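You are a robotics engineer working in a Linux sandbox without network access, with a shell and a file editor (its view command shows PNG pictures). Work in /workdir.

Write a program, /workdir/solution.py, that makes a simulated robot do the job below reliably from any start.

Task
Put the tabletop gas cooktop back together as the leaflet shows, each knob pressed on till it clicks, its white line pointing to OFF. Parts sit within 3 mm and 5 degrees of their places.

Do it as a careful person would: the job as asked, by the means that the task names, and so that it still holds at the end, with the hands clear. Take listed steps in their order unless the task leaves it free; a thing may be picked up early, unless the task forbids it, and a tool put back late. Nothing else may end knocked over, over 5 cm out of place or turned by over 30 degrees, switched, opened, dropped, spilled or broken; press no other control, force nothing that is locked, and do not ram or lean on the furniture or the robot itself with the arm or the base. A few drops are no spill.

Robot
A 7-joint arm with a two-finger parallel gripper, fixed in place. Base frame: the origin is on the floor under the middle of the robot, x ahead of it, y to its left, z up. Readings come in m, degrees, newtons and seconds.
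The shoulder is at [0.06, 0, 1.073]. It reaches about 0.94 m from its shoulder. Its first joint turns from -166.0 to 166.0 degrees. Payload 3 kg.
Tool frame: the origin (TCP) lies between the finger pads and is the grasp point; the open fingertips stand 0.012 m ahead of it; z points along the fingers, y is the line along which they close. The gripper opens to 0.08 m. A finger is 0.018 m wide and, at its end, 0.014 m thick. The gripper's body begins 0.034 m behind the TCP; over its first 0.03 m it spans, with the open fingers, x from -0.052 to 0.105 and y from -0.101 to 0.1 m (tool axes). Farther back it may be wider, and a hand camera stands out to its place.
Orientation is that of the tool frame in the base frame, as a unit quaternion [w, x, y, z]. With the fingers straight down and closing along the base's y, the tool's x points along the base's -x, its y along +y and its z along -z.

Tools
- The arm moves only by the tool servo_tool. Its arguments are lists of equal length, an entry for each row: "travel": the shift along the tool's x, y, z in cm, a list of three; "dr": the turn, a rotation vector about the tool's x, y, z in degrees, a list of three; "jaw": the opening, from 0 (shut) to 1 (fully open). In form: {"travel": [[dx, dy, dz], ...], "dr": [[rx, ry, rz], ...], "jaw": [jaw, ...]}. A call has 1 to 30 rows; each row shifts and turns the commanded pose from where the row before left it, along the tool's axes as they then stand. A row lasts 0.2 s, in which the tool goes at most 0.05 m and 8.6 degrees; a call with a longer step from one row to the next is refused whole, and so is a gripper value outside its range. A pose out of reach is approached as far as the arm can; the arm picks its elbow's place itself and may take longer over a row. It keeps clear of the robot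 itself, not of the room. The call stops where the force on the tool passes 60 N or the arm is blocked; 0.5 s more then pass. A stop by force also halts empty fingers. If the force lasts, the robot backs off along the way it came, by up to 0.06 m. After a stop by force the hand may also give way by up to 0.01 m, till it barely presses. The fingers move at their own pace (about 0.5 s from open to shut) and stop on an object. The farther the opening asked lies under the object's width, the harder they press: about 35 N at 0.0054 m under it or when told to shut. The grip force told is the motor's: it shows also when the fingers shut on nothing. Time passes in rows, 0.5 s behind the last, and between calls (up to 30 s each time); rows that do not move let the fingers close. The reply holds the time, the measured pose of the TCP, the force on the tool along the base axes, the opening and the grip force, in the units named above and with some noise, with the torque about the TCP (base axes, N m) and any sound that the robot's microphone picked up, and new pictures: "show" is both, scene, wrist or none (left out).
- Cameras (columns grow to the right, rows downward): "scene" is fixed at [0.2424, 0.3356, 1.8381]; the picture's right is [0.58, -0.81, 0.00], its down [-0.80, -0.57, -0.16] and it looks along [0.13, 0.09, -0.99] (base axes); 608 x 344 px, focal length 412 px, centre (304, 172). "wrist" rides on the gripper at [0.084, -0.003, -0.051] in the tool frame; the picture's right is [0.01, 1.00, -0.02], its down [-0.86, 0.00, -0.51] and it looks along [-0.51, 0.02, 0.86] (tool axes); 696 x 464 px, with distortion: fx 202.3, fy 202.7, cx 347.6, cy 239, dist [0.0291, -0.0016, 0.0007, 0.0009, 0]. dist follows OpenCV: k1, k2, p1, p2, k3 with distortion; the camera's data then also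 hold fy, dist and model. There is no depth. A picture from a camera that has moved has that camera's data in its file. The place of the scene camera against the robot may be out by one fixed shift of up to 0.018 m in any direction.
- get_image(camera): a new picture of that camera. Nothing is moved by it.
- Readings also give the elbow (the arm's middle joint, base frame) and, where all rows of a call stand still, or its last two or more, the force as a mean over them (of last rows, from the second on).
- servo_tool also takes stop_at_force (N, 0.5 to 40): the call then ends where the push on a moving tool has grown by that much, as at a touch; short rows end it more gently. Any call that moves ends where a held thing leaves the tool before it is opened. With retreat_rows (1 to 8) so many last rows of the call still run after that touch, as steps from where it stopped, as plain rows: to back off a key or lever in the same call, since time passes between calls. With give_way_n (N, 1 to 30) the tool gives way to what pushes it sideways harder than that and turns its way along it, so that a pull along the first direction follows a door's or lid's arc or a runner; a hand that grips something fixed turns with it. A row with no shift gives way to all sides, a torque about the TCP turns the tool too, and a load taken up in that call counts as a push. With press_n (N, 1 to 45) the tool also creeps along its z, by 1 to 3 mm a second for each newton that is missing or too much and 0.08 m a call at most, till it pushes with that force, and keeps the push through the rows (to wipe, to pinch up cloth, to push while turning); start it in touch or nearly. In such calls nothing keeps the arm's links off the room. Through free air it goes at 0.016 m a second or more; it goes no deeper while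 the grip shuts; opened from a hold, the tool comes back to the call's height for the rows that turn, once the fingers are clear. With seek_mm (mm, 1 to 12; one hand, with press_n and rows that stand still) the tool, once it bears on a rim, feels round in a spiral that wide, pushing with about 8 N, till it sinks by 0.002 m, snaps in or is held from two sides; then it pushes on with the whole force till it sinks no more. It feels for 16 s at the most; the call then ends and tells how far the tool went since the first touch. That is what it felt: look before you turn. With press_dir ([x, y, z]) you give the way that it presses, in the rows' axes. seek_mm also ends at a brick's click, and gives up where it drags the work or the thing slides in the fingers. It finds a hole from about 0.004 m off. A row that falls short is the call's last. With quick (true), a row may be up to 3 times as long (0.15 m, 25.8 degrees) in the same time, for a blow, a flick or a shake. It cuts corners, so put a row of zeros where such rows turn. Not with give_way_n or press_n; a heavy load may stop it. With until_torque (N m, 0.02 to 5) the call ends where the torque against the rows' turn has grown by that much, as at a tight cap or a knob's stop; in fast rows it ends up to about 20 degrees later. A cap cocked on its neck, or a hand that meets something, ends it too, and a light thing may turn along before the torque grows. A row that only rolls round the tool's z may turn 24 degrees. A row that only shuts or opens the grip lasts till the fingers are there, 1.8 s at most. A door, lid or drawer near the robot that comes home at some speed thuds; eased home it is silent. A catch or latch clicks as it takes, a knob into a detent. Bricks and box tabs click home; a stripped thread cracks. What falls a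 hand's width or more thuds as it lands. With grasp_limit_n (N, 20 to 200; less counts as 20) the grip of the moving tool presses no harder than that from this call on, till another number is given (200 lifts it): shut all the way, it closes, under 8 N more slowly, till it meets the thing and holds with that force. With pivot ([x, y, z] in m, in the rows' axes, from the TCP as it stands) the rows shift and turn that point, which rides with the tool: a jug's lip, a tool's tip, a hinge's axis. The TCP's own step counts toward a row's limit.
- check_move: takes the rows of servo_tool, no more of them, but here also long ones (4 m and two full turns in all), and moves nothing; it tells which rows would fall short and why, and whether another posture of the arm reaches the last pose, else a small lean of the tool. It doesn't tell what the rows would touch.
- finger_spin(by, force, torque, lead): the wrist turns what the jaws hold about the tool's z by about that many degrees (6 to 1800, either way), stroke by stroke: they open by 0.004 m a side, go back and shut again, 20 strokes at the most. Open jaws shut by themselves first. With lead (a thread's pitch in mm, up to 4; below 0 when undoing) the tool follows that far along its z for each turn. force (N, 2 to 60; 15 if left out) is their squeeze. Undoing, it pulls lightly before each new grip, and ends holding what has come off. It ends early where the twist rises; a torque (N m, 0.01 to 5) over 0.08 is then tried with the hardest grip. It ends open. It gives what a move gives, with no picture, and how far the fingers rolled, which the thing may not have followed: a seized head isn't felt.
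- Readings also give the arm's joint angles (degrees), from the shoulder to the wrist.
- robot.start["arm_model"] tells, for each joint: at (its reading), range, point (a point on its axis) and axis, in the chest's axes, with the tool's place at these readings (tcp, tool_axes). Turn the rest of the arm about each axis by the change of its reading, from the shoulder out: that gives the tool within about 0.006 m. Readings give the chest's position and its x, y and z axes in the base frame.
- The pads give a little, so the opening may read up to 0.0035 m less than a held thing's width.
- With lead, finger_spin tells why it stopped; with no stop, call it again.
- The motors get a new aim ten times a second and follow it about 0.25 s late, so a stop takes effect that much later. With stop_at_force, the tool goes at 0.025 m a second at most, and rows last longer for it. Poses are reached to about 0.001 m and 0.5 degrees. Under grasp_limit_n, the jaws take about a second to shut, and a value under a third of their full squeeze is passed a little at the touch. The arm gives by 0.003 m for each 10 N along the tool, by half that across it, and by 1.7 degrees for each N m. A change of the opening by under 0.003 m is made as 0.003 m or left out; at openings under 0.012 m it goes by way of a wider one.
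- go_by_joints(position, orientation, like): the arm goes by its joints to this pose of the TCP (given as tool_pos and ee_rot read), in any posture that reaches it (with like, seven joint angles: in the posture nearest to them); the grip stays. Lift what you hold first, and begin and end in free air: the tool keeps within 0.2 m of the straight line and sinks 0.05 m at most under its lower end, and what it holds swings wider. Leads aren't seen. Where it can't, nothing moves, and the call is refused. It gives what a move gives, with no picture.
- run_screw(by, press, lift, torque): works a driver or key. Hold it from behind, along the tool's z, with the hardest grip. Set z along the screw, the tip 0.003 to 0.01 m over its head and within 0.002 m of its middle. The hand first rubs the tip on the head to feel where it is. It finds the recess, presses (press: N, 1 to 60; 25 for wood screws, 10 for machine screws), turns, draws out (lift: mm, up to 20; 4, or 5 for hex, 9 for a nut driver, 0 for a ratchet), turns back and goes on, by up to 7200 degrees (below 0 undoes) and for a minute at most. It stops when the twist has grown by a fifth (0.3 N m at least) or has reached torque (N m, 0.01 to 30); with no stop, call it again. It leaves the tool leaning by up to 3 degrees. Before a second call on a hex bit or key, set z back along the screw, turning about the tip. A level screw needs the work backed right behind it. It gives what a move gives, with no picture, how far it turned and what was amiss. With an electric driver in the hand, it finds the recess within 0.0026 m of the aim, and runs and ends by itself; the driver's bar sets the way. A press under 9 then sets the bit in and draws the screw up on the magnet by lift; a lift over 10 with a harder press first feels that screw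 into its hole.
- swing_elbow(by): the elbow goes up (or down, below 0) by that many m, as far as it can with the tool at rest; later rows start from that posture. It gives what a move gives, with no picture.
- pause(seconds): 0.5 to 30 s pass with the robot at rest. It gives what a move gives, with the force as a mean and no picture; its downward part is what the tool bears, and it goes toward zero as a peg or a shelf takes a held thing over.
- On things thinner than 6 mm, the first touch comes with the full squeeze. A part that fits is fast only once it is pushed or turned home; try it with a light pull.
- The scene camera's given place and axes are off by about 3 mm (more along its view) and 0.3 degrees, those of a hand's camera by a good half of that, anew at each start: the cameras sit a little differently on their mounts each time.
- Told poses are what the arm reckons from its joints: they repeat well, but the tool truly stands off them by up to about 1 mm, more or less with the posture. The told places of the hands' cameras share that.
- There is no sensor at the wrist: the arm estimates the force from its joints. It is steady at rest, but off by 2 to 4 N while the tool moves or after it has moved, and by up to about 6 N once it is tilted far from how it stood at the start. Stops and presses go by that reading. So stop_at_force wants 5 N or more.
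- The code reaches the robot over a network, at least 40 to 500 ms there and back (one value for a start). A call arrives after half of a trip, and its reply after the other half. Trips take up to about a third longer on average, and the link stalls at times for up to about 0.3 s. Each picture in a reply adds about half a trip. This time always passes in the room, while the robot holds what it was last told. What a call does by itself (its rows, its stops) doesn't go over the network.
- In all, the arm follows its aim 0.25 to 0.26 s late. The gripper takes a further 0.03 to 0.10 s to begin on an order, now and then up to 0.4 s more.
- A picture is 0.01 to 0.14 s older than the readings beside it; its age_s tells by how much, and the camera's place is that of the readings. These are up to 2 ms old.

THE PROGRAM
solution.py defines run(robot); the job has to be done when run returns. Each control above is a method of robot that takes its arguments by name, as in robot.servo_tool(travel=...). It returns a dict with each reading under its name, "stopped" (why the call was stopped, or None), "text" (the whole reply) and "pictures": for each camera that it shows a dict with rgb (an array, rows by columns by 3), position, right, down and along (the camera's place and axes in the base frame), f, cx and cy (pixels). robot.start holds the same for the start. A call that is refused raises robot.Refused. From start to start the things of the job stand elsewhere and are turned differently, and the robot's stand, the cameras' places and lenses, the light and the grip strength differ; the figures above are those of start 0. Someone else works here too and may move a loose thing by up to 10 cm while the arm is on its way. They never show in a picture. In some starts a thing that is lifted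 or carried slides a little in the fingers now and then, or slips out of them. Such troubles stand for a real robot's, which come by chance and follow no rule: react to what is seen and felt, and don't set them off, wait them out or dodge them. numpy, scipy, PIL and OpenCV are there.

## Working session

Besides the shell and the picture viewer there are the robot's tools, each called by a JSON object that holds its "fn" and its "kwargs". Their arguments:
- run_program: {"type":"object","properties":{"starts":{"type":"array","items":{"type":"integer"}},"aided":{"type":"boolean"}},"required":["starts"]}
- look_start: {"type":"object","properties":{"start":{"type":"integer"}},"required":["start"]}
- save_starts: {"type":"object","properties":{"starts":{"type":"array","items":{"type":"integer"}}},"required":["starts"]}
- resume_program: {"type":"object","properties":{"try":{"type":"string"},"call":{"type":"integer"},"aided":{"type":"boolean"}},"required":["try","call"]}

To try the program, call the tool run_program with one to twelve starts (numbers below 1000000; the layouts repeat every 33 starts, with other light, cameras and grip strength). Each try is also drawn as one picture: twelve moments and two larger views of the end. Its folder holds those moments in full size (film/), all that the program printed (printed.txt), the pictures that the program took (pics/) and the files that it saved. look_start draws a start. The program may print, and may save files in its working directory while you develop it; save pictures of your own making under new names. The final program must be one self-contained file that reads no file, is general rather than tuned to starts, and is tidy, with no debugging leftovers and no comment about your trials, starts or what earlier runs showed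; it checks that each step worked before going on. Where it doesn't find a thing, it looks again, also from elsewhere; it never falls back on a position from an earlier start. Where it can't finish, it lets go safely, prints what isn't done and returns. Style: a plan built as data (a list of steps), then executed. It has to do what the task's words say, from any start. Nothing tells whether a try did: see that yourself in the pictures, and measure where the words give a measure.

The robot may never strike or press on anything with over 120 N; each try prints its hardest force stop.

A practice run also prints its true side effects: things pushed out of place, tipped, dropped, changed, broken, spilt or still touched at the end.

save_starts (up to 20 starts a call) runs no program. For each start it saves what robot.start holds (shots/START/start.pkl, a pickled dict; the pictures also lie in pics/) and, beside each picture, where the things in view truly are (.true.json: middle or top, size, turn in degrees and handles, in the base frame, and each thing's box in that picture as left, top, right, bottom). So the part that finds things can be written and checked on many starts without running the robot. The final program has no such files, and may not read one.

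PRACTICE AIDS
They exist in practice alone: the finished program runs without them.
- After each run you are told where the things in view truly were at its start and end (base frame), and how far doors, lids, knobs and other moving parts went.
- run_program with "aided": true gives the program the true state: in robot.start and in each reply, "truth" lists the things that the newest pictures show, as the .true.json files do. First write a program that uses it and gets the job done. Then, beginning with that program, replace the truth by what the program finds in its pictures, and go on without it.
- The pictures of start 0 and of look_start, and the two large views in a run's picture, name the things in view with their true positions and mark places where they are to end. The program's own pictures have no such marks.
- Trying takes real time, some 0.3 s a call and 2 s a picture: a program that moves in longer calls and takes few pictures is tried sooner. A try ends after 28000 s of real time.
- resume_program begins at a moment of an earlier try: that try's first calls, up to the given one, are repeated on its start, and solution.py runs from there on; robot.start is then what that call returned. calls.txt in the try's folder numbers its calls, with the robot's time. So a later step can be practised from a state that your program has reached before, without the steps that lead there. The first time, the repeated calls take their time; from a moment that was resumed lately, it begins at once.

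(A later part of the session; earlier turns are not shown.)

```bash
cd /workdir && ls -la . src dev runs | head -100 && cat build.sh && cat src/a_geometry.py
```

```text
.:
total 112
drwxr-xr-x  8 agent agent  4096 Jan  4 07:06 .
drwxr-xr-x 22 root  root   4096 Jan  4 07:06 ..
-rwxr-xr-x  1 agent agent   207 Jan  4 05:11 build.sh
drwxr-xr-x  2 agent agent  4096 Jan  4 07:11 dev
drwxr-xr-x  2 agent agent  4096 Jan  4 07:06 pics
drwxr-xr-x 27 agent agent  4096 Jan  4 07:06 runs
drwxr-xr-x 14 agent agent  4096 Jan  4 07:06 shots
-rw-r--r--  1 agent agent 75076 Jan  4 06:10 solution.py
drwxr-xr-x  2 agent agent  4096 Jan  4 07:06 src
drwxr-xr-x  3 agent agent  4096 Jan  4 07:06 start0

dev:
total 228
drwxr-xr-x 2 agent agent  4096 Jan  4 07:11 .
drwxr-xr-x 8 agent agent  4096 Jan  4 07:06 ..
-rw-r--r-- 1 agent agent  2028 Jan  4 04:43 base.py
-rw-r--r-- 1 agent agent  6133 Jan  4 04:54 cal.py
-rw-r--r-- 1 agent agent   711 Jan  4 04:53 cal1.pkl
-rw-r--r-- 1 agent agent   985 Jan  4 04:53 cal1.py
-rw-r--r-- 1 agent agent  2713 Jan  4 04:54 cal2.py
-rw-r--r-- 1 agent agent  2217 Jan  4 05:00 cal3.py
-rw-r--r-- 1 agent agent   633 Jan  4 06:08 calls.py
-rw-r--r-- 1 agent agent  1444 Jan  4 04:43 e1.py
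-rw-r--r-- 1 agent agent  2041 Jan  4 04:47 e2.py
-rw-r--r-- 1 agent agent  1206 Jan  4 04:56 e3.py
-rw-r--r-- 1 agent agent  1419 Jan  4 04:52 geo.py
-rw-r--r-- 1 agent agent  6871 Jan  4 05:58 harness.py
-rw-r--r-- 1 agent agent   398 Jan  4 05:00 leaf.py
-rw-r--r-- 1 agent agent   654 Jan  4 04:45 mont.py
-rw-r--r-- 1 agent agent   952 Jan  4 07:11 rl.py
-rwxr-xr-x 1 agent agent   240 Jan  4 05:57 s.sh
-rw-r--r-- 1 agent agent 68205 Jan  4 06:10 sol.py
-rw-r--r-- 1 agent agent 75076 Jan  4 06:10 solh.py
-rw-r--r-- 1 agent agent   727 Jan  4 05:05 t1.py

runs:
total 108
drwxr-xr-x 27 agent agent 4096 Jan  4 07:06 .
drwxr-xr-x  8 agent agent 4096 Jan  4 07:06 ..
drwxr-xr-x  3 agent agent 4096 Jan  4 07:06 002_start1
drwxr-xr-x  2 agent agent 4096 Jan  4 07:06 003_start3
drwxr-xr-x  2 agent agent 4096 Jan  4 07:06 004_start3
drwxr-xr-x  2 agent agent 4096 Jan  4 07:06 005_start9
drwxr-xr-x  2 agent agent 4096 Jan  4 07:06 006_start3
drwxr-xr-x  2 agent agent 4096 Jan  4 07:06 007_start0
drwxr-xr-x  2 agent agent 4096 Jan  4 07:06 007_start1
drwxr-xr-x  2 agent agent 4096 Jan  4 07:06 007_start2
drwxr-xr-x  2 agent agent 4096 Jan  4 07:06 007_start8
drwxr-xr-x  2 agent agent 4096 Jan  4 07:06 008_start0
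drwxr-xr-x  2 agent agent 4096 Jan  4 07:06 008_start1
drwxr-xr-x  2 agent agent 4096 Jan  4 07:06 008_start2
drwxr-xr-x  2 agent agent 4096 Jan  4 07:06 008_start8
drwxr-xr-x  2 agent agent 4096 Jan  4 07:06 009_start0
drwxr-xr-x  2 agent agent 4096 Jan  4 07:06 009_start1
drwxr-xr-x  2 agent agent 4096 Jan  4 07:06 009_start8
drwxr-xr-x  2 agent agent 4096 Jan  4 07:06 010_start1
drwxr-xr-x  2 agent agent 4096 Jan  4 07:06 010_start10
drwxr-xr-x  2 agent agent 4096 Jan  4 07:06 010_start11
drwxr-xr-x  2 agent agent 4096 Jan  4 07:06 010_start3
drwxr-xr-x  2 agent agent 4096 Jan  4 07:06 010_start4
drwxr-xr-x  2 agent agent 4096 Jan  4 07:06 010_start5
drwxr-xr-x  2 agent agent 4096 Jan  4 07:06 010_start6
drwxr-xr-x  2 agent agent 4096 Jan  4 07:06 010_start7
drwxr-xr-x  2 agent agent 4096 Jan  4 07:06 010_start9

src:
total 84
drwxr-xr-x 2 agent agent  4096 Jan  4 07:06 .
drwxr-xr-x 8 agent agent  4096 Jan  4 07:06 ..
-rw-r--r-- 1 agent agent 11857 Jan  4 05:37 a_geometry.py
-rw-r--r-- 1 agent agent 13722 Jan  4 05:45 b_vision.py
-rw-r--r-- 1 agent agent  7332 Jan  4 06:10 c_world.py
-rw-r--r-- 1 agent agent  6170 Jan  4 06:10 d_arm.py
-rw-r--r-- 1 agent agent 29124 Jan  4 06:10 e_job.py
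#!/bin/bash
cd /workdir; cat src/[a-e]_*.py > dev/sol.py
if [ "$1" = final ]; then cp dev/sol.py solution.py; else cat dev/sol.py dev/harness.py > solution.py; fi
cat dev/sol.py dev/harness.py > dev/solh.py
"""Puts the tabletop gas cooktop together in the order of its leaflet.

Every part is found by fitting its shape to the edges in the hand camera's pictures: where it
lies, how it sits in the fingers, and how it stands once it is put down.
Lengths are in mm, angles in degrees, and poses are 4 x 4 matrices in the base frame.
"""
import functools
import itertools
import re
from dataclasses import dataclass

import cv2
import numpy as np
from scipy.spatial.transform import Rotation


# ---------------------------------------------------------------------------- poses

UP = np.array([0.0, 0.0, 1.0])


def unit(v):
    return v / np.maximum(np.linalg.norm(v, axis=-1, keepdims=True), 1e-12)


def wrap(angle, low=-180.0):
    return (angle - low) % 360.0 + low


def direction(angle):
    return np.array([np.cos(np.radians(angle)), np.sin(np.radians(angle)), 0.0])


def bearing(v):
    return float(np.degrees(np.arctan2(v[1], v[0])))


def rotation(vector):
    return cv2.Rodrigues(np.radians(np.asarray(vector, float)))[0]


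def rotation_vector(matrix):
    return Rotation.from_matrix(matrix[:3, :3]).as_rotvec(degrees=True)


def frame(place=(0, 0, 0), yaw=0.0, tilt=(0, 0, 0)):
    pose = np.eye(4)
    pose[:3, :3] = rotation((0, 0, yaw)) @ rotation(tilt)
    pose[:3, 3] = place
    return pose


def inverse(pose):
    return np.linalg.inv(pose)


def apply(pose, points):
    return np.asarray(points, float) @ pose[:3, :3].T + pose[:3, 3]


def shifted(pose, by):
    return frame(by) @ pose


def turned(pose, vector, about):
    """The pose turned by a rotation vector about a point."""
    return frame(about, tilt=vector) @ shifted(pose, -np.asarray(about))


def lean(pose):
    """How far the pose's z is from upright."""
    return float(np.degrees(np.arccos(np.clip(pose[2, 2], -1, 1))))


def gap(a, b):
    return float(np.linalg.norm(a[:3, 3] - b[:3, 3]))


def angle_between(a, b):
    return float(np.linalg.norm(rotation_vector(inverse(a) @ b)))


def grid(*axes):
    return np.stack(np.meshgrid(*axes, indexing="ij"), -1).reshape(-1, len(axes)).astype(float)


# ---------------------------------------------------------------------------- shapes
# An edge sample is a row: point, tangent, the normals of its two faces, the way out of the
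# body, whether it shows also inside the outline, and the sign of the step in brightness.

def edge_rows(point, tangent, first, second, crease=False, sign=0, out=None):
    out = unit(first + second) if out is None else out
    columns = [np.broadcast_to(c, point.shape) for c in (point, tangent, first, second, out)]
    return np.hstack(columns + [np.tile([float(crease), sign], (len(point), 1))])


def along(a, b, spacing):
    count = max(1, round(np.linalg.norm(b - a) / spacing))
    return a + (b - a) * ((np.arange(count) + 0.5) / count)[:, None]


class Section:
    """A counter-clockwise polygon that tells quickly which points it holds."""

    def __init__(self, corners):
        self.corners = np.array(corners, float)
        sides = np.roll(self.corners, -1, 0) - self.corners
        self.normals = unit(sides[:, ::-1] * (1, -1))
        self.low = self.corners.min(0) - 1
        self.cells = np.zeros((np.ptp(self.corners, axis=0) * 4 + 9).astype(int)[::-1], np.uint8)
        cv2.fillPoly(self.cells, [np.round((self.corners - self.low) * 4).astype(np.int32)], 1)

    def holds(self, a, b):
        rows, columns = self.cells.shape
        i = np.clip((b - self.low[1]) * 4 + 0.5, 0, rows - 1).astype(np.intp)
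        j = np.clip((a - self.low[0]) * 4 + 0.5, 0, columns - 1).astype(np.intp)
        return self.cells[i, j] > 0


class Round:
    """A solid of revolution with a (radius, height) profile."""

    def __init__(self, profile, at=(0, 0), creases=(), sign=1, spacing=3.0):
        self.section, self.at = Section(profile), np.array([*at, 0.0])
        normals, rows = self.section.normals, []
        for i, (radius, height) in enumerate(self.section.corners):
            if radius > 0:
                count = int(np.clip(2 * np.pi * radius / spacing, 12, 96))
                out = np.array([direction(a) for a in np.arange(count) * 360 / count])
                faces = [out * n[0] + UP * n[1] for n in (normals[i - 1], normals[i])]
                rows.append(edge_rows(self.at + out * radius + UP * height, np.cross(UP, out),
                                      *faces, i in creases, sign))
        self.edges = np.vstack(rows)

    def holds(self, points):
        p = points - self.at
        return self.section.holds(np.hypot(p[..., 0], p[..., 1]), p[..., 2])


class Slab:
    """An upright plate with bevelled edges and an (along, height) profile."""

    def __init__(self, profile, thickness, bevel, yaw=0.0, sign=1, spacing=3.0):
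        self.section, self.axes = Section(profile), rotation((0, 0, yaw))
        self.half = thickness / 2 - bevel / 2
        ahead, across = self.axes[:, 0], self.axes[:, 1]
        corners, normals = (v[:, :1] * ahead + v[:, 1:] * UP
                            for v in (self.section.corners, self.section.normals))
        mitre = normals + np.roll(normals, 1, 0)
        inset = corners - bevel * mitre / (mitre * normals).sum(1, keepdims=True)
        inner, rows = thickness / 2 - bevel, []
        for i, normal in enumerate(normals):
            j = (i + 1) % len(corners)
            tangent = unit(corners[j] - corners[i])
            for side in (across, -across):
                slope = unit(normal + side)
                rows.append(edge_rows(along(corners[i], corners[j], spacing) + side * inner,
                                      tangent, normal, slope, sign=sign))
                rows.append(edge_rows(along(inset[i], inset[j], spacing) + side * thickness / 2,
                                      tangent, slope, side, sign=sign))
            rows.append(edge_rows(corners[i] + along(-across * inner, across * inner, spacing),
                                  across, normals[i - 1], normal, sign=sign))
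        self.edges = np.vstack(rows)

    def holds(self, points):
        p = points @ self.axes
        return (np.abs(p[..., 1]) < self.half) & self.section.holds(p[..., 0], p[..., 2])


class Stripe:
    """A white rectangle painted on a level face."""

    def __init__(self, x, y, height):
        corners = np.array([(x[0], y[0], height), (x[1], y[0], height),
                            (x[1], y[1], height), (x[0], y[1], height)], float)
        self.edges = np.vstack([
            edge_rows(along(a, b, 1.5), unit(b - a), UP, UP, True, -1, np.cross(unit(b - a), UP))
            for a, b in zip(corners, np.roll(corners, -1, 0))])

    def holds(self, points):
        return np.zeros(points.shape[:-1], bool)


class Shape:
    """A rigid body made of solids. It looks the same again after `period` degrees (0: round)."""

    def __init__(self, kind, solids, period=0, brass=False):
        self.kind, self.solids, self.period, self.brass = kind, solids, period, brass
        self.edges = np.vstack([s.edges for s in solids])
        points = self.edges[:, :3]
        self.radius = float(np.hypot(points[:, 0], points[:, 1]).max())
        self.height = float(points[:, 2].max())
        self.middle = UP * (self.height + points[:, 2].min()) / 2
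        self.extent = float(np.linalg.norm(points - self.middle, axis=1).max())
        cells = grid(*[np.arange(a + 0.5, b, 1.9) for a, b in zip(points.min(0), points.max(0))])
        self.cloud = np.vstack([points, cells[self.holds(cells)]])

    def holds(self, points):
        return np.any([s.holds(points) for s in self.solids], 0)

    def blocks(self, starts, ways):
        """Which rays meet the body."""
        offset = self.middle - starts
        nearest = (offset * ways).sum(1)
        chord = self.extent ** 2 - (offset ** 2).sum(1) + nearest ** 2
        met = np.zeros(len(starts), bool)
        near = np.flatnonzero((chord > 0) & (nearest + np.sqrt(np.abs(chord)) > 0))
        if len(near):
            half = np.sqrt(chord[near])
            depths = np.linspace(np.maximum(nearest[near] - half, 0), nearest[near] + half,
                                 int(np.clip(self.extent, 24, 64)), axis=1)
            met[near] = self.holds(starts[near, None] + ways[near, None] * depths[..., None]).any(1)
        return met


def drip_bowl(outer, hole):
    return Shape("bowl", [Round([
        (hole, 0), (outer - 0.5, 0), (outer, 0.5), (outer, 17), (outer - 0.8, 17.8),
        (outer - 3, 17.8), (outer - 3, 3), (hole + 3, 3), (hole + 3, 8), (hole, 8)], spacing=4)])


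def burner_head(outer):
    return Shape("head", [Round([
        (outer - 16.6, 0), (outer - 12, 0), (outer - 12, 8.2), (outer, 8.2), (outer, 20),
        (outer - 5.1, 20), (outer - 6.6, 18.5), (outer - 6.6, 13), (outer - 16.6, 13)],
        creases=(4, 5, 6, 8), sign=0)], brass=True)


def burner_cap(outer):
    return Shape("cap", [Round([
        (0, 0), (outer - 8.6, 0), (outer - 8.6, 6), (outer, 6), (outer, 13.2), (outer - 1, 14),
        (0, 15.5)], spacing=2)])


def pan_support(outer, tip):
    inner = outer - 7
    ring = Round([(inner + 0.5, 0), (outer - 0.5, 0), (outer, 0.5), (outer, 12), (outer - 1, 13),
                  (inner + 1, 13), (inner, 12), (inner, 0.5)], spacing=4)
    prong = [(inner + 1.2, 11), (outer, 11), (outer, 48.3), (outer - 3.5, 51.8), (tip + 1, 51.8),
             (tip, 50.8), (tip, 45.6), (outer - 8.8, 39.9)]
    return Shape("support", [ring] + [Slab(prong, 6.9, 0.7, yaw, spacing=5)
                                      for yaw in (45, 135, 225, 315)], period=90)


def control_knob():
    skirt = Round([(0, 0), (16.7, 0), (17.2, 0.5), (16.4, 9.2), (15, 11.8), (0, 11.8)], spacing=2)
    bar = Slab([(-15.8, 8), (15.8, 8), (15.8, 24.2), (13.9, 26.1), (-13.9, 26.1), (-15.8, 24.2)],
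               13, 1.9, 90, spacing=2)
    return Shape("knob", [skirt, bar, Stripe((-1.5, 1.5), (2, 15), 26.1)], period=360)


def burner_cup(outer, at):
    return Round([(outer - 9, 0), (outer, 0), (outer, 14.5), (outer - 1.5, 16), (outer - 7.5, 16),
                  (outer - 9, 14.5)], at, creases=(2, 3, 4, 5), sign=0, spacing=4)


def valve_stem(at):
    return [Round([(0, 0), (11.35, 0), (11.35, 2), (0, 2)], at, spacing=1.5),
            Round([(0, 2), (3, 2), (3, 12.5), (1.8, 15), (0, 15)], at, sign=0)]


# The cooktop's frame: origin in the middle of its plate, x to the right, y to the back (OFF).
LARGE_BURNER, SMALL_BURNER = (-105, 30), (115, 30)
LEFT_STEM, RIGHT_STEM = (-45, -88), (45, -88)
PLATE = np.array([210.0, 120.0])                    # half sizes
BOARD, BOARD_MIDDLE = np.array([450.0, 175.0]), np.array([0.0, -42.0])
BOARD_LEVEL, TABLE_LEVEL = -50.0, -58.0

FITTINGS = Shape("cooktop", [burner_cup(27, LARGE_BURNER), burner_cup(20, SMALL_BURNER),
                             *valve_stem(LEFT_STEM), *valve_stem(RIGHT_STEM)], period=360)
HOUSING = Shape("cooktop", [Slab([(-210, -3.5), (210, -3.5), (210, -3), (207, 0), (-207, 0),
                                  (-210, -3)], 236, 0.1, sign=0, spacing=12)], period=180)
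LARGE_BOWL, SMALL_BOWL = drip_bowl(64, 28.5), drip_bowl(54, 21.5)
LARGE_HEAD, SMALL_HEAD = burner_head(28.6), burner_head(21.6)
LARGE_CAP, SMALL_CAP = burner_cap(29), burner_cap(22)
LARGE_SUPPORT, SMALL_SUPPORT = pan_support(72.5, 25.3), pan_support(62.5, 18.3)
KNOB = control_knob()


def hand_boxes(opening):
    """The fingers, the gripper's body and its camera, as (low, high) corners in the tool frame."""
    w = opening / 2
    finger = [((-9, w, -6), (9, w + 14.5, 12)), ((-9.5, w + 6, -14), (9.5, w + 21, -6)),
              ((-11, w + 7, -34), (11, w + 27, -14))]
    other = [((a[0], -b[1], a[2]), (b[0], -a[1], b[2])) for a, b in finger]
    body = [((-24, -101, -64), (24, 101, -34)), ((-52, -101, -90), (45, 101, -48)),
            ((24, -22, -90), (105, 22, -34))]
    return np.array(finger + other + body, float)
```

```bash
cd /workdir && cat src/b_vision.py
```

```text
# ---------------------------------------------------------------------------- seeing

class View:
    """A picture with its camera and, for the hand camera, the hand that is in the way."""

    def __init__(self, picture, tool=None, opening=80.0, correction=np.eye(4)):
        u, _, vt = np.linalg.svd(np.array([picture[k] for k in ("right", "down", "along")]).T)
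        self.told = frame(np.array(picture["position"]) * 1000)
        self.told[:3, :3] = u @ vt
        self.camera = self.told @ correction
        self.focal = np.array([picture["f"], picture.get("fy", picture["f"])])
        self.centre = np.array([picture["cx"], picture["cy"]])
        self.distortion = picture.get("dist", np.zeros(5))
        self.image = cv2.GaussianBlur(np.asarray(picture["rgb"], np.float32), (0, 0), 0.6)
        self.tool, self.opening = tool, opening

    @property
    def eye(self):
        return self.camera[:3, 3]

    def project(self, points):
        q = (points - self.eye) @ self.camera[:3, :3]
        depth = np.maximum(q[..., 2], 1e-3)
        x, y = q[..., 0] / depth, q[..., 1] / depth
        k1, k2, p1, p2, k3 = self.distortion
        r2 = np.minimum(x * x + y * y, 6.0)
        gain = 1 + r2 * (k1 + r2 * (k2 + r2 * k3))
        return np.stack([x * gain + 2 * p1 * x * y + p2 * (r2 + 2 * x * x),
                         y * gain + 2 * p2 * x * y + p1 * (r2 + 2 * y * y)], -1) * self.focal + self.centre

    def sample(self, pixels):
        """Colours at a two-dimensional array of pixels."""
        return cv2.remap(self.image, np.clip(pixels, -1e4, 1e4).astype(np.float32), None,
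                         cv2.INTER_LINEAR, borderMode=cv2.BORDER_REPLICATE)

    def shows(self, points, margin=2.5):
        """Which points are in the picture and neither behind nor before the hand."""
        pixels = self.project(points)
        seen = ((pixels > 4) & (pixels < np.array(self.image.shape[1::-1]) - 5)).all(-1)
        if self.tool is not None:
            to_tool = inverse(self.tool)
            eye = apply(to_tool, self.eye)
            ways = apply(to_tool, points) - eye + 1e-9
            for low, high in hand_boxes(self.opening)[:7]:
                a, b = (low - margin - eye) / ways, (high + margin - eye) / ways
                seen &= np.minimum(a, b).max(-1) > np.maximum(a, b).min(-1)
        return seen

    def pixel_size(self, point):
        return float(np.linalg.norm(point - self.eye) / self.focal[0])

    def plan(self, pose, half, cell):
        """The picture as seen from straight above on the pose's xy plane, and where it is valid."""
        xs, ys = (np.arange(-h, h + cell / 2, cell) for h in half)
        points = apply(pose, grid(xs, ys, [0])).reshape(len(xs), len(ys), 3)
        return points, self.sample(self.project(points)), self.shows(points)


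@dataclass
class Trace:
    """The edges of a body that a view should show."""
    rows: np.ndarray        # the edge samples, in the body's frame
    signs: np.ndarray       # +1 where it is brighter outside, -1 inside, 0 either
    share: float            # the part of the edges that nothing else hides

    def pixels(self, view, pose):
        """Points in the room, their pixels and the edges' outward normals in the picture."""
        points = apply(pose, self.rows[:, :3])
        pixels = view.project(points)
        tangents, outs = (view.project(points + self.rows[:, k:k + 3] @ pose[:3, :3].T * 0.1) - pixels
                          for k in (3, 12))
        normals = unit(tangents)[:, ::-1] * (1, -1)
        return points, pixels, normals * np.where((normals * outs).sum(1) < 0, -1, 1)[:, None]


def trace(shape, pose, view, others=(), most=None):
    """The visible edges of a shape; `others` are (shape, pose) pairs that may hide or back it."""
    rows = shape.edges
    eye = apply(inverse(pose), view.eye)
    ways = unit(eye - rows[:, :3])
    first, second = (rows[:, 6:9] * ways).sum(1), (rows[:, 9:12] * ways).sum(1)
    keep = np.flatnonzero((first * second < 0) | ((rows[:, 15] > 0) & (np.minimum(first, second) > 0.05)))
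    if most:
        keep = keep[::max(1, len(keep) // most)]
    rows, ways = rows[keep], ways[keep]
    starts = rows[:, :3] + unit(rows[:, 6:9] + rows[:, 9:12]) * 0.6
    beside = starts + unit(rows[:, 12:15] - ways * (rows[:, 12:15] * ways).sum(1, keepdims=True))
    keep = ~shape.blocks(starts, ways)
    backed = np.flatnonzero(keep & (rows[:, 16] > 0))
    keep[backed] = ~shape.blocks(beside[backed], -ways[backed])
    rows, outside, inside = rows[keep], apply(pose, beside[keep]), apply(pose, (3 * starts - 2 * beside)[keep])
    keep, signs = view.shows(outside), rows[:, 16].copy()
    for other, other_pose in others:
        to_other = inverse(other_pose)
        starts = apply(to_other, outside)
        ways = unit(apply(to_other, view.eye) - starts)
        keep &= ~other.blocks(starts + 2 * ways, ways)
        backed = other.blocks(starts, -ways) & (signs > 0)
        signs[backed] = 0
        if other.kind == "cooktop":     # what stands on the plate runs on into its mirror image
            keep &= (np.abs(starts[:, 2]) > 5) | (np.abs(starts[:, :2]) > PLATE).any(1) | (shape.kind == "cooktop")
        elif not other.brass and shape.kind in ("bowl", "support", "knob"):     # black before black
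            keep &= ~backed & ~(other.blocks(apply(to_other, inside), -ways) & (signs > 0))
    return Trace(rows[keep], signs[keep], float(keep.mean()) if len(keep) else 0.0)


def contrast(inside, outside, signs):
    """The step in colour across edges, relative to their brightness."""
    step = outside - inside
    size = np.where(signs == 0, np.linalg.norm(step, axis=-1) / np.sqrt(3), step.mean(-1) * signs)
    return size / ((inside + outside).mean(-1) / 2 + 30)


def find_edges(view, pixels, normals, signs, reach):
    """How far along each normal the clearest edge lies, and its contrast."""
    steps = np.arange(-reach - 1.25, reach + 1.3, 0.25)
    colours = view.sample(pixels[:, None] + normals[:, None] * steps[:, None])
    strength = contrast(colours[:, :-6], colours[:, 6:], signs[:, None])
    slope = strength * ((colours[:, :-6] + colours[:, 6:]).mean(-1) / 2 + 30)
    steps, each = steps[3:-3], np.arange(len(pixels))
    middle = slope[:, 2:-2]
    peaks = (middle >= slope[:, 1:-3]) & (middle >= slope[:, 3:-1])
    best = np.argmax(peaks * strength[:, 2:-2] * np.exp(-0.5 * (steps[2:-2] / reach) ** 2), 1) + 2
    a, b, c = slope[each, best - 2], slope[each, best], slope[each, best + 2]
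    offsets = steps[best] + 0.25 * np.clip((a - c) / np.minimum(a - 2 * b + c, -1e-6), -1, 1)
    return offsets, strength[each, best] * peaks[each, best - 2]


def edge_equations(edges, pose, view, reach, pivot):
    """Weighted rows of the misfit: its slopes by the body's and the camera's shift and turn."""
    points, pixels, normals = edges.pixels(view, pose)
    offsets, strength = find_edges(view, pixels, normals, edges.signs, reach)
    pull = np.stack([((view.project(points + axis * 0.1) - pixels) * normals).sum(1) * 10
                     for axis in np.eye(3)], 1)
    axes, degree = view.camera[:3, :3], np.radians(1)
    slopes = np.hstack([pull, np.cross(points - pivot, pull) * degree,
                        -pull @ axes, -np.cross(points - view.eye, pull) @ axes * degree])
    weights = np.clip((strength - 0.03) / 0.15, 0, 1) * min(1.0, 80 / len(points)) / 0.4 ** 2
    return slopes, offsets, weights


def fit(shapes, guess, views, spread, others=(), axes=np.eye(3), pivot=None, prior=None,
        reaches=(5, 4, 3, 2, 1.5, 1.5), camera_spread=None):
    """The pose at which the shapes' edges lie best on those in the views.

    `spread` tells how far it may lie from `prior`, in shifts and turns along `axes`.
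    With `camera_spread` the views' common camera error is solved for too, and applied to them.
    """
    pose, prior = guess, guess if prior is None else prior
    pivot = apply(inverse(prior), apply(prior, shapes[0].middle) if pivot is None else pivot)
    to_axes = np.kron(np.eye(2), axes.T)
    stiffness = np.zeros((12, 12))
    stiffness[:6, :6] = to_axes.T @ np.diag(1 / np.square(spread)) @ to_axes
    stiffness[6:, 6:] = np.diag(1 / np.square(camera_spread or [1e-4] * 6))
    for turn, reach in enumerate(reaches):
        if turn % 2 == 0:
            traces = [(trace(s, pose, v, others), v) for v in views for s in shapes]
            traces = [(t, v) for t, v in traces if len(t.rows) > 3]
        if not traces:
            break
        centre = apply(pose, pivot)
        slopes, offsets, weights = map(np.concatenate, zip(*[
            edge_equations(t, pose, v, reach, centre) for t, v in traces]))
        correction = inverse(views[0].told) @ views[0].camera if camera_spread else np.eye(4)
        so_far = np.r_[centre - apply(prior, pivot), rotation_vector(pose @ inverse(prior)),
                       correction[:3, 3], rotation_vector(correction)]
        step = np.zeros(12)
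        for scale in np.array([1.0, 0.5, 0.3, 0.25]) * reach:
            weighted = slopes.T * weights / (1 + ((offsets - slopes @ step) / scale) ** 2) ** 2
            step = np.linalg.solve(weighted @ slopes + stiffness, weighted @ offsets - stiffness @ so_far)
        pose = shifted(turned(pose, step[3:6], centre), step[:3])
        if camera_spread:
            for view in views:
                view.camera = view.camera @ frame(step[6:9], tilt=step[9:])
    return pose


def agreement(shape, pose, views, others=()):
    """The part of the shape's visible edges that the views bear out; 0 if too few are visible."""
    hits, share = [], 0.0
    for view in views:
        edges = trace(shape, pose, view, others)
        if len(edges.rows) > 8:
            _, pixels, normals = edges.pixels(view, pose)
            offsets, strength = find_edges(view, pixels, normals, edges.signs, 1.5)
            needed = np.where(edges.signs > 0, 0.2, 0.07)
            hits.append(np.clip(2 - np.abs(offsets) / 0.6, 0, 1) * np.clip(strength / needed, 0, 1) ** 2)
            share += edges.share
    return float(np.concatenate(hits).mean() * min(1.0, share / 0.35)) if hits else 0.0


def best_starts(shape, poses, shifts, view, cell, others=(), count=3):
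    """Of the poses, each moved by each shift, the few whose edges show most contrast."""
    found = []
    for pose in poses:
        edges = trace(shape, pose, view, others, most=110)
        if len(edges.rows) < 8:
            continue
        points, _, normals = edges.pixels(view, pose)
        pixels = view.project(points + shifts[:, None])
        across = normals * max(1.2, 0.7 * cell / view.pixel_size(pose[:3, 3]))
        steps = contrast(view.sample(pixels - across), view.sample(pixels + across), edges.signs)
        scores = np.clip(steps / np.where(edges.signs > 0, 0.7, 0.35), -0.5, 1).mean(1)
        found.append((scores.max() * min(1.0, edges.share / 0.35), shifted(pose, shifts[scores.argmax()])))
    return [pose for _, pose in sorted(found, key=lambda f: -f[0])[:count]]


def peaks(score, count, apart):
    """Indices of the highest separate maxima of a map."""
    top = (score >= cv2.dilate(score, np.ones((apart, apart), np.uint8))) & (score > 0)
    found = np.argwhere(top)
    return [tuple(i) for i in found[np.argsort(-score[top])[:count]]]


def cooktop_guesses(view, centre, levels):
    """Poses at which a bare metal rectangle of the plate's size is surrounded by wood."""
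    cell, found = 6.0, []
    a, b = (PLATE / cell).astype(int)
    for level in levels:
        points, colours, valid = view.plan(frame((*centre[:2], level)), (900, 900), cell)
        wood = np.clip((colours[..., 0] - colours[..., 2]) / (colours.sum(-1) + 30) / 0.15, 0, 1)
        layers = np.dstack([wood, np.minimum(colours.mean(-1) / 70, 1)]) * valid[..., None]
        layers = np.dstack([layers[..., 0], layers[..., 1] * (1 - layers[..., 0])]).astype(np.float32)
        middle = (np.array(wood.shape) - 1) / 2
        for yaw in range(0, 180, 4):
            warp = cv2.getRotationMatrix2D(tuple(middle), -yaw, 1)
            wood, metal = cv2.split(cv2.warpAffine(layers, warp, valid.shape))
            ends, sides = (cv2.blur(wood - metal, size) for size in ((2 * b, 3), (3, 2 * a)))
            score = 2 * cv2.blur(metal, (2 * b, 2 * a))
            for sign in (-1, 1):
                score += (np.roll(ends, sign * (a + 2), 0) - np.roll(ends, sign * (a - 2), 0)) / 2
                score += (np.roll(sides, sign * (b + 2), 1) - np.roll(sides, sign * (b - 2), 1)) / 4
            for index in peaks(score, 2, 15):
                pose = frame((*centre[:2], level), yaw) @ frame((*(index - middle) * cell, 0))
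                found.append((score[index], pose))
    guesses = []
    for _, pose in sorted(found, key=lambda f: -f[0]):
        if all(gap(pose, g) > 45 for g in guesses):
            guesses.append(pose)
    return [g @ frame(yaw=flip) for g in guesses[:4] for flip in (0, 180)]


LEVEL = (20, 20, 10, 0.01, 0.01, 10)        # spread of a pose that is known to be level


def find_cooktop(view, centre, levels=(780, 800, 820)):
    """The likeliest pose of the cooktop in a view, and how well it agrees."""
    best = (0.0, None)
    for guess in cooktop_guesses(view, centre, levels):
        poses = [guess @ frame((0, 0, z), yaw) for z in (-12, 0, 12) for yaw in (-3, -1, 1, 3)]
        steps = np.arange(-30, 31, 3)
        for start in best_starts(FITTINGS, poses, grid(steps, steps, [0]), view, 3, count=2):
            pose = fit([FITTINGS, HOUSING], start, [view], LEVEL)
            score = agreement(FITTINGS, pose, [view]) * agreement(HOUSING, pose, [view])
            best = max(best, (np.sqrt(score), pose), key=lambda b: b[0])
    return best
```

```bash
cd /workdir && cat src/c_world.py src/d_arm.py
```

```text
# ---------------------------------------------------------------------------- the worktop

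@dataclass(eq=False)
class Part:
    shape: Shape
    pose: np.ndarray
    score: float = 0.0
    fitted: object = None   # the step by which it was put in its place


def ground(points):
    """The level of the bare plate, board or table under points of the cooktop's frame."""
    xy = points[..., :2]
    level = np.where((np.abs(xy - BOARD_MIDDLE) < BOARD).all(-1), BOARD_LEVEL, TABLE_LEVEL)
    return np.where((np.abs(xy) < PLATE).all(-1), 0.0, level)


def leaflet(points):
    """The height of the space behind the cooktop in which the leaflet leans."""
    height = np.clip((points[..., 1] - 145) * 3.5, 0, 320)
    return TABLE_LEVEL + height * (np.abs(points[..., 0]) < 305)


class Relief:
    """A height map of the worktop with the things on it."""
    CELL, HALF = 2.0, np.array([760.0, 460.0])
    MARGINS = (8, 5, 3, 1)

    def __init__(self, cooktop, bodies):
        self.to_cooktop = inverse(cooktop)
        xs, ys = (np.arange(-h, h + 1, self.CELL) for h in self.HALF)
        cells = grid(xs, ys).reshape(len(xs), len(ys), 2)
        self.solid = ground(cells).astype(np.float32)
        for shape, pose in bodies:
            points = apply(self.to_cooktop @ pose, shape.cloud)
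            np.maximum.at(self.solid, self.index(points), points[:, 2])
        self.core = cv2.erode(self.solid, np.ones((3, 3), np.uint8))
        heights = np.maximum(self.solid, leaflet(cells)).astype(np.float32)
        self.grown = {m: cv2.dilate(heights, cv2.getStructuringElement(cv2.MORPH_ELLIPSE, (m | 1, m | 1)))
                      + m / 2 for m in self.MARGINS}

    def index(self, points):
        cells = np.round((np.clip(points[..., :2], -self.HALF, self.HALF) + self.HALF) / self.CELL)
        return cells[..., 0].astype(int), cells[..., 1].astype(int)

    def over(self, heights, points):
        points = apply(self.to_cooktop, points)
        return float((points[..., 2] - heights[self.index(points)]).min())

    def headroom(self, points, margin=None):
        """How far the points could sink before they touch, or come within the margin."""
        return self.over(self.grown[margin] if margin else self.solid, points)

    def room(self, points):
        """The widest margin that the points keep, or 0."""
        return next((m for m in self.MARGINS if self.headroom(points, m) > 0), 0)

    def rested(self, shape, pose):
        """The pose raised or lowered till the shape rests on, or nests in, what is there."""
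        points = apply(pose, shape.cloud)
        return shifted(pose, -UP * min(self.over(self.solid, points), self.over(self.core, points), key=abs))


def darkness(colours, brass):
    """How much like the black, or the brass, parts colours are."""
    if brass:
        return np.log((colours[..., :2].mean(-1) + 25) / (colours[..., 2] + 25)) - 0.3 * np.log(colours[..., 2] + 25)
    return -np.log(colours.max(-1) + 25)


def part_spots(shape, view, cooktop, centre, half, count):
    """Places around a centre at which something of the shape's size and colour lies."""
    cell, spots = 2.5, []
    height = 8 if shape.kind == "support" else 0.7 * shape.height
    hole = {"bowl": 0.45, "support": 0.89}.get(shape.kind, 0) * shape.radius
    steps = np.arange(-36, 37) * cell
    radii = np.hypot(*np.meshgrid(steps, steps))
    body = (radii < shape.radius) & (radii >= hole)
    around = ~body & (radii < shape.radius + 11) & (radii > hole - 11)
    kernel = (body / body.sum() - around / around.sum()).astype(np.float32)
    centre = apply(inverse(cooktop), centre)
    for level in (BOARD_LEVEL, 0):
        plane = cooktop @ frame((*centre[:2], level + height))
        points, colours, valid = view.plan(plane, np.add(half, shape.radius), cell)
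        dark = darkness(colours, shape.brass)
        dark[~valid] = np.median(dark[valid]) if valid.any() else 0
        score = cv2.filter2D(dark, -1, kernel)
        local = apply(inverse(cooktop), points)
        score[((ground(local) == 0) != (level == 0)) | (leaflet(local) > 150) | (local[..., 1] < -265)] = 0
        spots += [(score[i], points[i] - UP * height) for i in peaks(score, count, 9) if score[i] > 0.1]
    return [place for _, place in sorted(spots, key=lambda s: -s[0])[:count]]


def has_colour(shape, pose, view, others):
    """Whether the inside of the shape's outline is brass or black, as the shape is."""
    rows = trace(shape, pose, view, others).rows
    rows = rows[rows[:, 16] >= 0]
    if len(rows) < 8:
        return False
    colours = view.sample(view.project(apply(pose, rows[:, :3] - 2.5 * rows[:, 12:15]))[None])[0]
    red, green, blue = np.median(colours, 0)
    if shape.brass:
        return blue < 0.62 * min(red, green) and green > 25
    return max(red, green, blue) < 125 and min(red, green) - blue < 45


def postures(shape, tilted):
    """Ways in which the shape may lie: upright at any turn, or also leaning."""
    yaws = np.arange(0, max(shape.period, 1), 10 if shape.kind == "support" else 20)
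    most = min(28.0, np.degrees(np.arcsin(min(1.0, 20 / shape.radius))))
    tilts = [np.zeros(3)]
    if tilted:
        tilts = [direction(a) * most * k for a in range(0, 360, 45) for k in (0.5, 1)]
    return [frame(tilt=t) @ frame(yaw=yaw) for t in tilts for yaw in yaws]


LYING = (8, 8, 4, 8, 8, 15)         # spread of a pose that may lean
STANDING = (8, 8, 1, 0.5, 0.5, 15)  # and of one that stands flat on a known level


def stripe_contrast(pose, views):
    """How much brighter than its sides the place of a knob's white line is."""
    points = apply(pose, grid([-3.8, 0, 3.8], [5, 8.5, 12], [26.1])).reshape(3, 3, 3)
    shades = [view.sample(view.project(points)).min(-1) for view in views]
    return float(np.mean([s[1] - (s[0] + s[2]) / 2 for s in shades]))


def refine(shape, start, views, relief, others):
    """The part that is fitted from a start, flat unless it agrees clearly better when it leans."""
    if shape is KNOB:
        start = fit([shape], start, views, LYING, others, reaches=(4, 3, 2))
        start = max((start, start @ frame(yaw=180)), key=lambda p: stripe_contrast(p, views))
    free = fit([shape], start, views, LYING, others)
    afloat = gap(free, relief.rested(shape, free))
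    best = Part(shape, free, agreement(shape, free, views, others) - 0.03 * max(0.0, afloat - 4))
    if lean(free) < 12:
        flat = relief.rested(shape, frame(free[:3, 3], bearing(free[:, 0])))
        flat = fit([shape], flat, views, STANDING, others, reaches=(3, 2, 1.5, 1.5))
        score = agreement(shape, flat, views, others)
        if score > best.score - 0.04:
            best = Part(shape, flat, score)
    if not has_colour(shape, best.pose, views[-1], others):
        best.score = 0.0
    return best


def part_at(shape, place, views, relief, others, tilted=False):
    """The best fit of the shape near a place."""
    poses = [relief.rested(shape, shifted(p, place - p[:3, :3] @ shape.middle))
             for p in postures(shape, tilted)]
    steps = np.arange(-10, 11, 2)
    starts = best_starts(shape, poses, grid(steps, steps, [0]), views[-1], 2, others, 4 if tilted else 2)
    return max((refine(shape, s, views, relief, others) for s in starts),
               key=lambda p: p.score, default=Part(shape, frame(place)))


# ---------------------------------------------------------------------------- the arm

FINGERS_DOWN = np.diag([-1.0, 1.0, -1.0, 1.0])
OPEN = 80.0
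FINGERTIPS = 12.0               # ahead of the TCP


class Trouble(Exception):
    """A step went wrong in a way that a new attempt may mend."""


def hand_frame(place, heading, pitch=0.0):
    """A tool pose: fingers down, tipped by `pitch` toward `heading`, the camera behind them."""
    return frame(place, heading, (0, -pitch, 0)) @ FINGERS_DOWN


@functools.lru_cache(maxsize=32)
def hand_points(opening):
    """Points on the faces of the hand, in the tool frame."""
    found = []
    for number, (low, high) in enumerate(hand_boxes(opening)):
        spacing = 4 if number < 6 else 8
        points = grid(*[np.linspace(a, b, int((b - a) / spacing) + 2) for a, b in zip(low, high)])
        found.append(points[(np.isclose(points, high) | np.isclose(points, low) & (True, True, False)).any(1)])
    return np.vstack(found)


class Arm:
    """Moves the robot and keeps its latest readings."""
    TWISTS = (-105.0, 200.0)    # headings of the hand, from the way out, that the last joint allows

    def __init__(self, robot):
        self.robot, self.reading, self.opening = robot, robot.start, OPEN
        model = robot.start["arm_model"]
        joints = np.array(model["point"]) * 1000
        self.shoulder = joints[0] + np.array(robot.start["chest position"]) * 1000
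        self.span = np.linalg.norm(joints[3] - joints[0]) + np.linalg.norm(joints[4] - joints[3])
        wrist = (np.array(model["tcp"]) * 1000 - joints[4]) @ np.array(model["tool_axes"]).T
        self.wrist_length, self.wrist_offset = wrist[2], np.hypot(*wrist[:2])
        self.camera = inverse(self.pose) @ View(robot.start["pictures"]["wrist"]).told
        self.correction = np.eye(4)
        self.aim = self.pose        # the commanded pose
        self.clicks = 0             # how many have been heard

    @property
    def pose(self):
        w, x, y, z = self.reading["ee_rot"]
        pose = frame(np.array(self.reading["tool_pos"]) * 1000)
        pose[:3, :3] = Rotation.from_quat([x, y, z, w]).as_matrix()
        return pose

    @property
    def width(self):
        return self.reading["width"] * 1000

    @property
    def push(self):
        """The force with which the tool bears down."""
        return self.reading["contact_force"][2]

    def look(self):
        picture = self.robot.get_image(camera="wrist")["pictures"]["wrist"]
        view = View(picture, None, self.width, self.correction)
        view.tool = view.told @ inverse(self.camera)
        return view

    def azimuth(self, place):
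        return bearing(place - self.shoulder)

    def attitude(self, pose):
        """The heading of the hand, and its tilt as a level rotation vector."""
        level = (pose @ FINGERS_DOWN)[:3, :3]
        tilt = unit(np.cross(UP, level[:, 2])) * lean(level)
        return bearing(rotation(-tilt) @ level[:, 0]), tilt

    def twist(self, pose):
        return wrap(self.attitude(pose)[0] - self.azimuth(pose[:3, 3]), -132)

    def slack(self, pose):
        """How far from stretched the arm is at a pose."""
        offset = pose[:3, 3] - self.wrist_length * pose[:3, 2] - self.shoulder
        axial = offset @ pose[:3, 2]
        return self.span - np.hypot(axial, np.sqrt(offset @ offset - axial ** 2) - self.wrist_offset)

    def reaches(self, pose, slack=3.0):
        return self.slack(pose) > slack and self.TWISTS[0] < self.twist(pose) < self.TWISTS[1]

    def path(self, start, goal, stride):
        """Poses along a straight line, with the hand turning the way that its last joint can."""
        (first, tilt), (last, goal_tilt) = self.attitude(start), self.attitude(goal)
        turn = wrap(last - first)
        if abs(turn) > 25:
            turn = (self.twist(goal) - self.twist(start)
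                    + self.azimuth(goal[:3, 3]) - self.azimuth(start[:3, 3]))
        count = int(max(gap(start, goal) / stride, np.hypot(turn, np.linalg.norm(goal_tilt - tilt)) / 7.5)) + 1
        return [frame(start[:3, 3] + (goal - start)[:3, 3] * k, tilt=tilt + (goal_tilt - tilt) * k)
                @ hand_frame((0, 0, 0), first + turn * k) for k in np.arange(1, count + 1) / count]

    def servo(self, poses, **options):
        """Leads the commanded pose through poses, a row each, and tells why that was stopped."""
        for first in range(0, len(poses), 30):
            chain = [self.aim] + poses[first:first + 30]
            rows = [inverse(a) @ b for a, b in zip(chain, chain[1:])]
            self.reading = self.robot.servo_tool(
                travel=[(row[:3, 3] / 10).tolist() for row in rows],
                dr=[rotation_vector(row).tolist() for row in rows],
                jaw=[self.opening / OPEN] * len(rows), **options)
            self.clicks += bool(re.search(r"heard:.*(snap|click)", self.reading["text"]))
            if self.reading["stopped"]:
                self.aim = self.pose
                return self.reading["stopped"]
            self.aim = chain[-1]
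        return None

    def move(self, goal, stride=40.0, **options):
        return self.servo(self.path(self.aim, goal, stride), **options)

    def go(self, goal, stride=40.0, **options):
        """Moves through free air to a pose, and learns from the readings where the aim truly is."""
        for _ in range(3):
            stopped = self.move(goal, stride, **options)
            if stopped:
                raise Trouble(f"the arm was stopped: {stopped}")
            if gap(self.pose, goal) < 2.2:
                error = inverse(goal) @ self.pose
                self.aim = goal @ frame(error[:3, 3] / 4, tilt=rotation_vector(error) / 4)
                return
            self.aim = self.pose
        if gap(self.pose, goal) > 5:
            raise Trouble("the arm didn't get to its aim")

    def feel(self, goal, force=7.0):
        """Creeps toward a pose, and tells whether it met something on the way."""
        return bool(self.move(goal, 1.5, stop_at_force=force))

    def set_opening(self, opening):
        self.opening = min(opening, OPEN)
        self.servo([self.aim])
```

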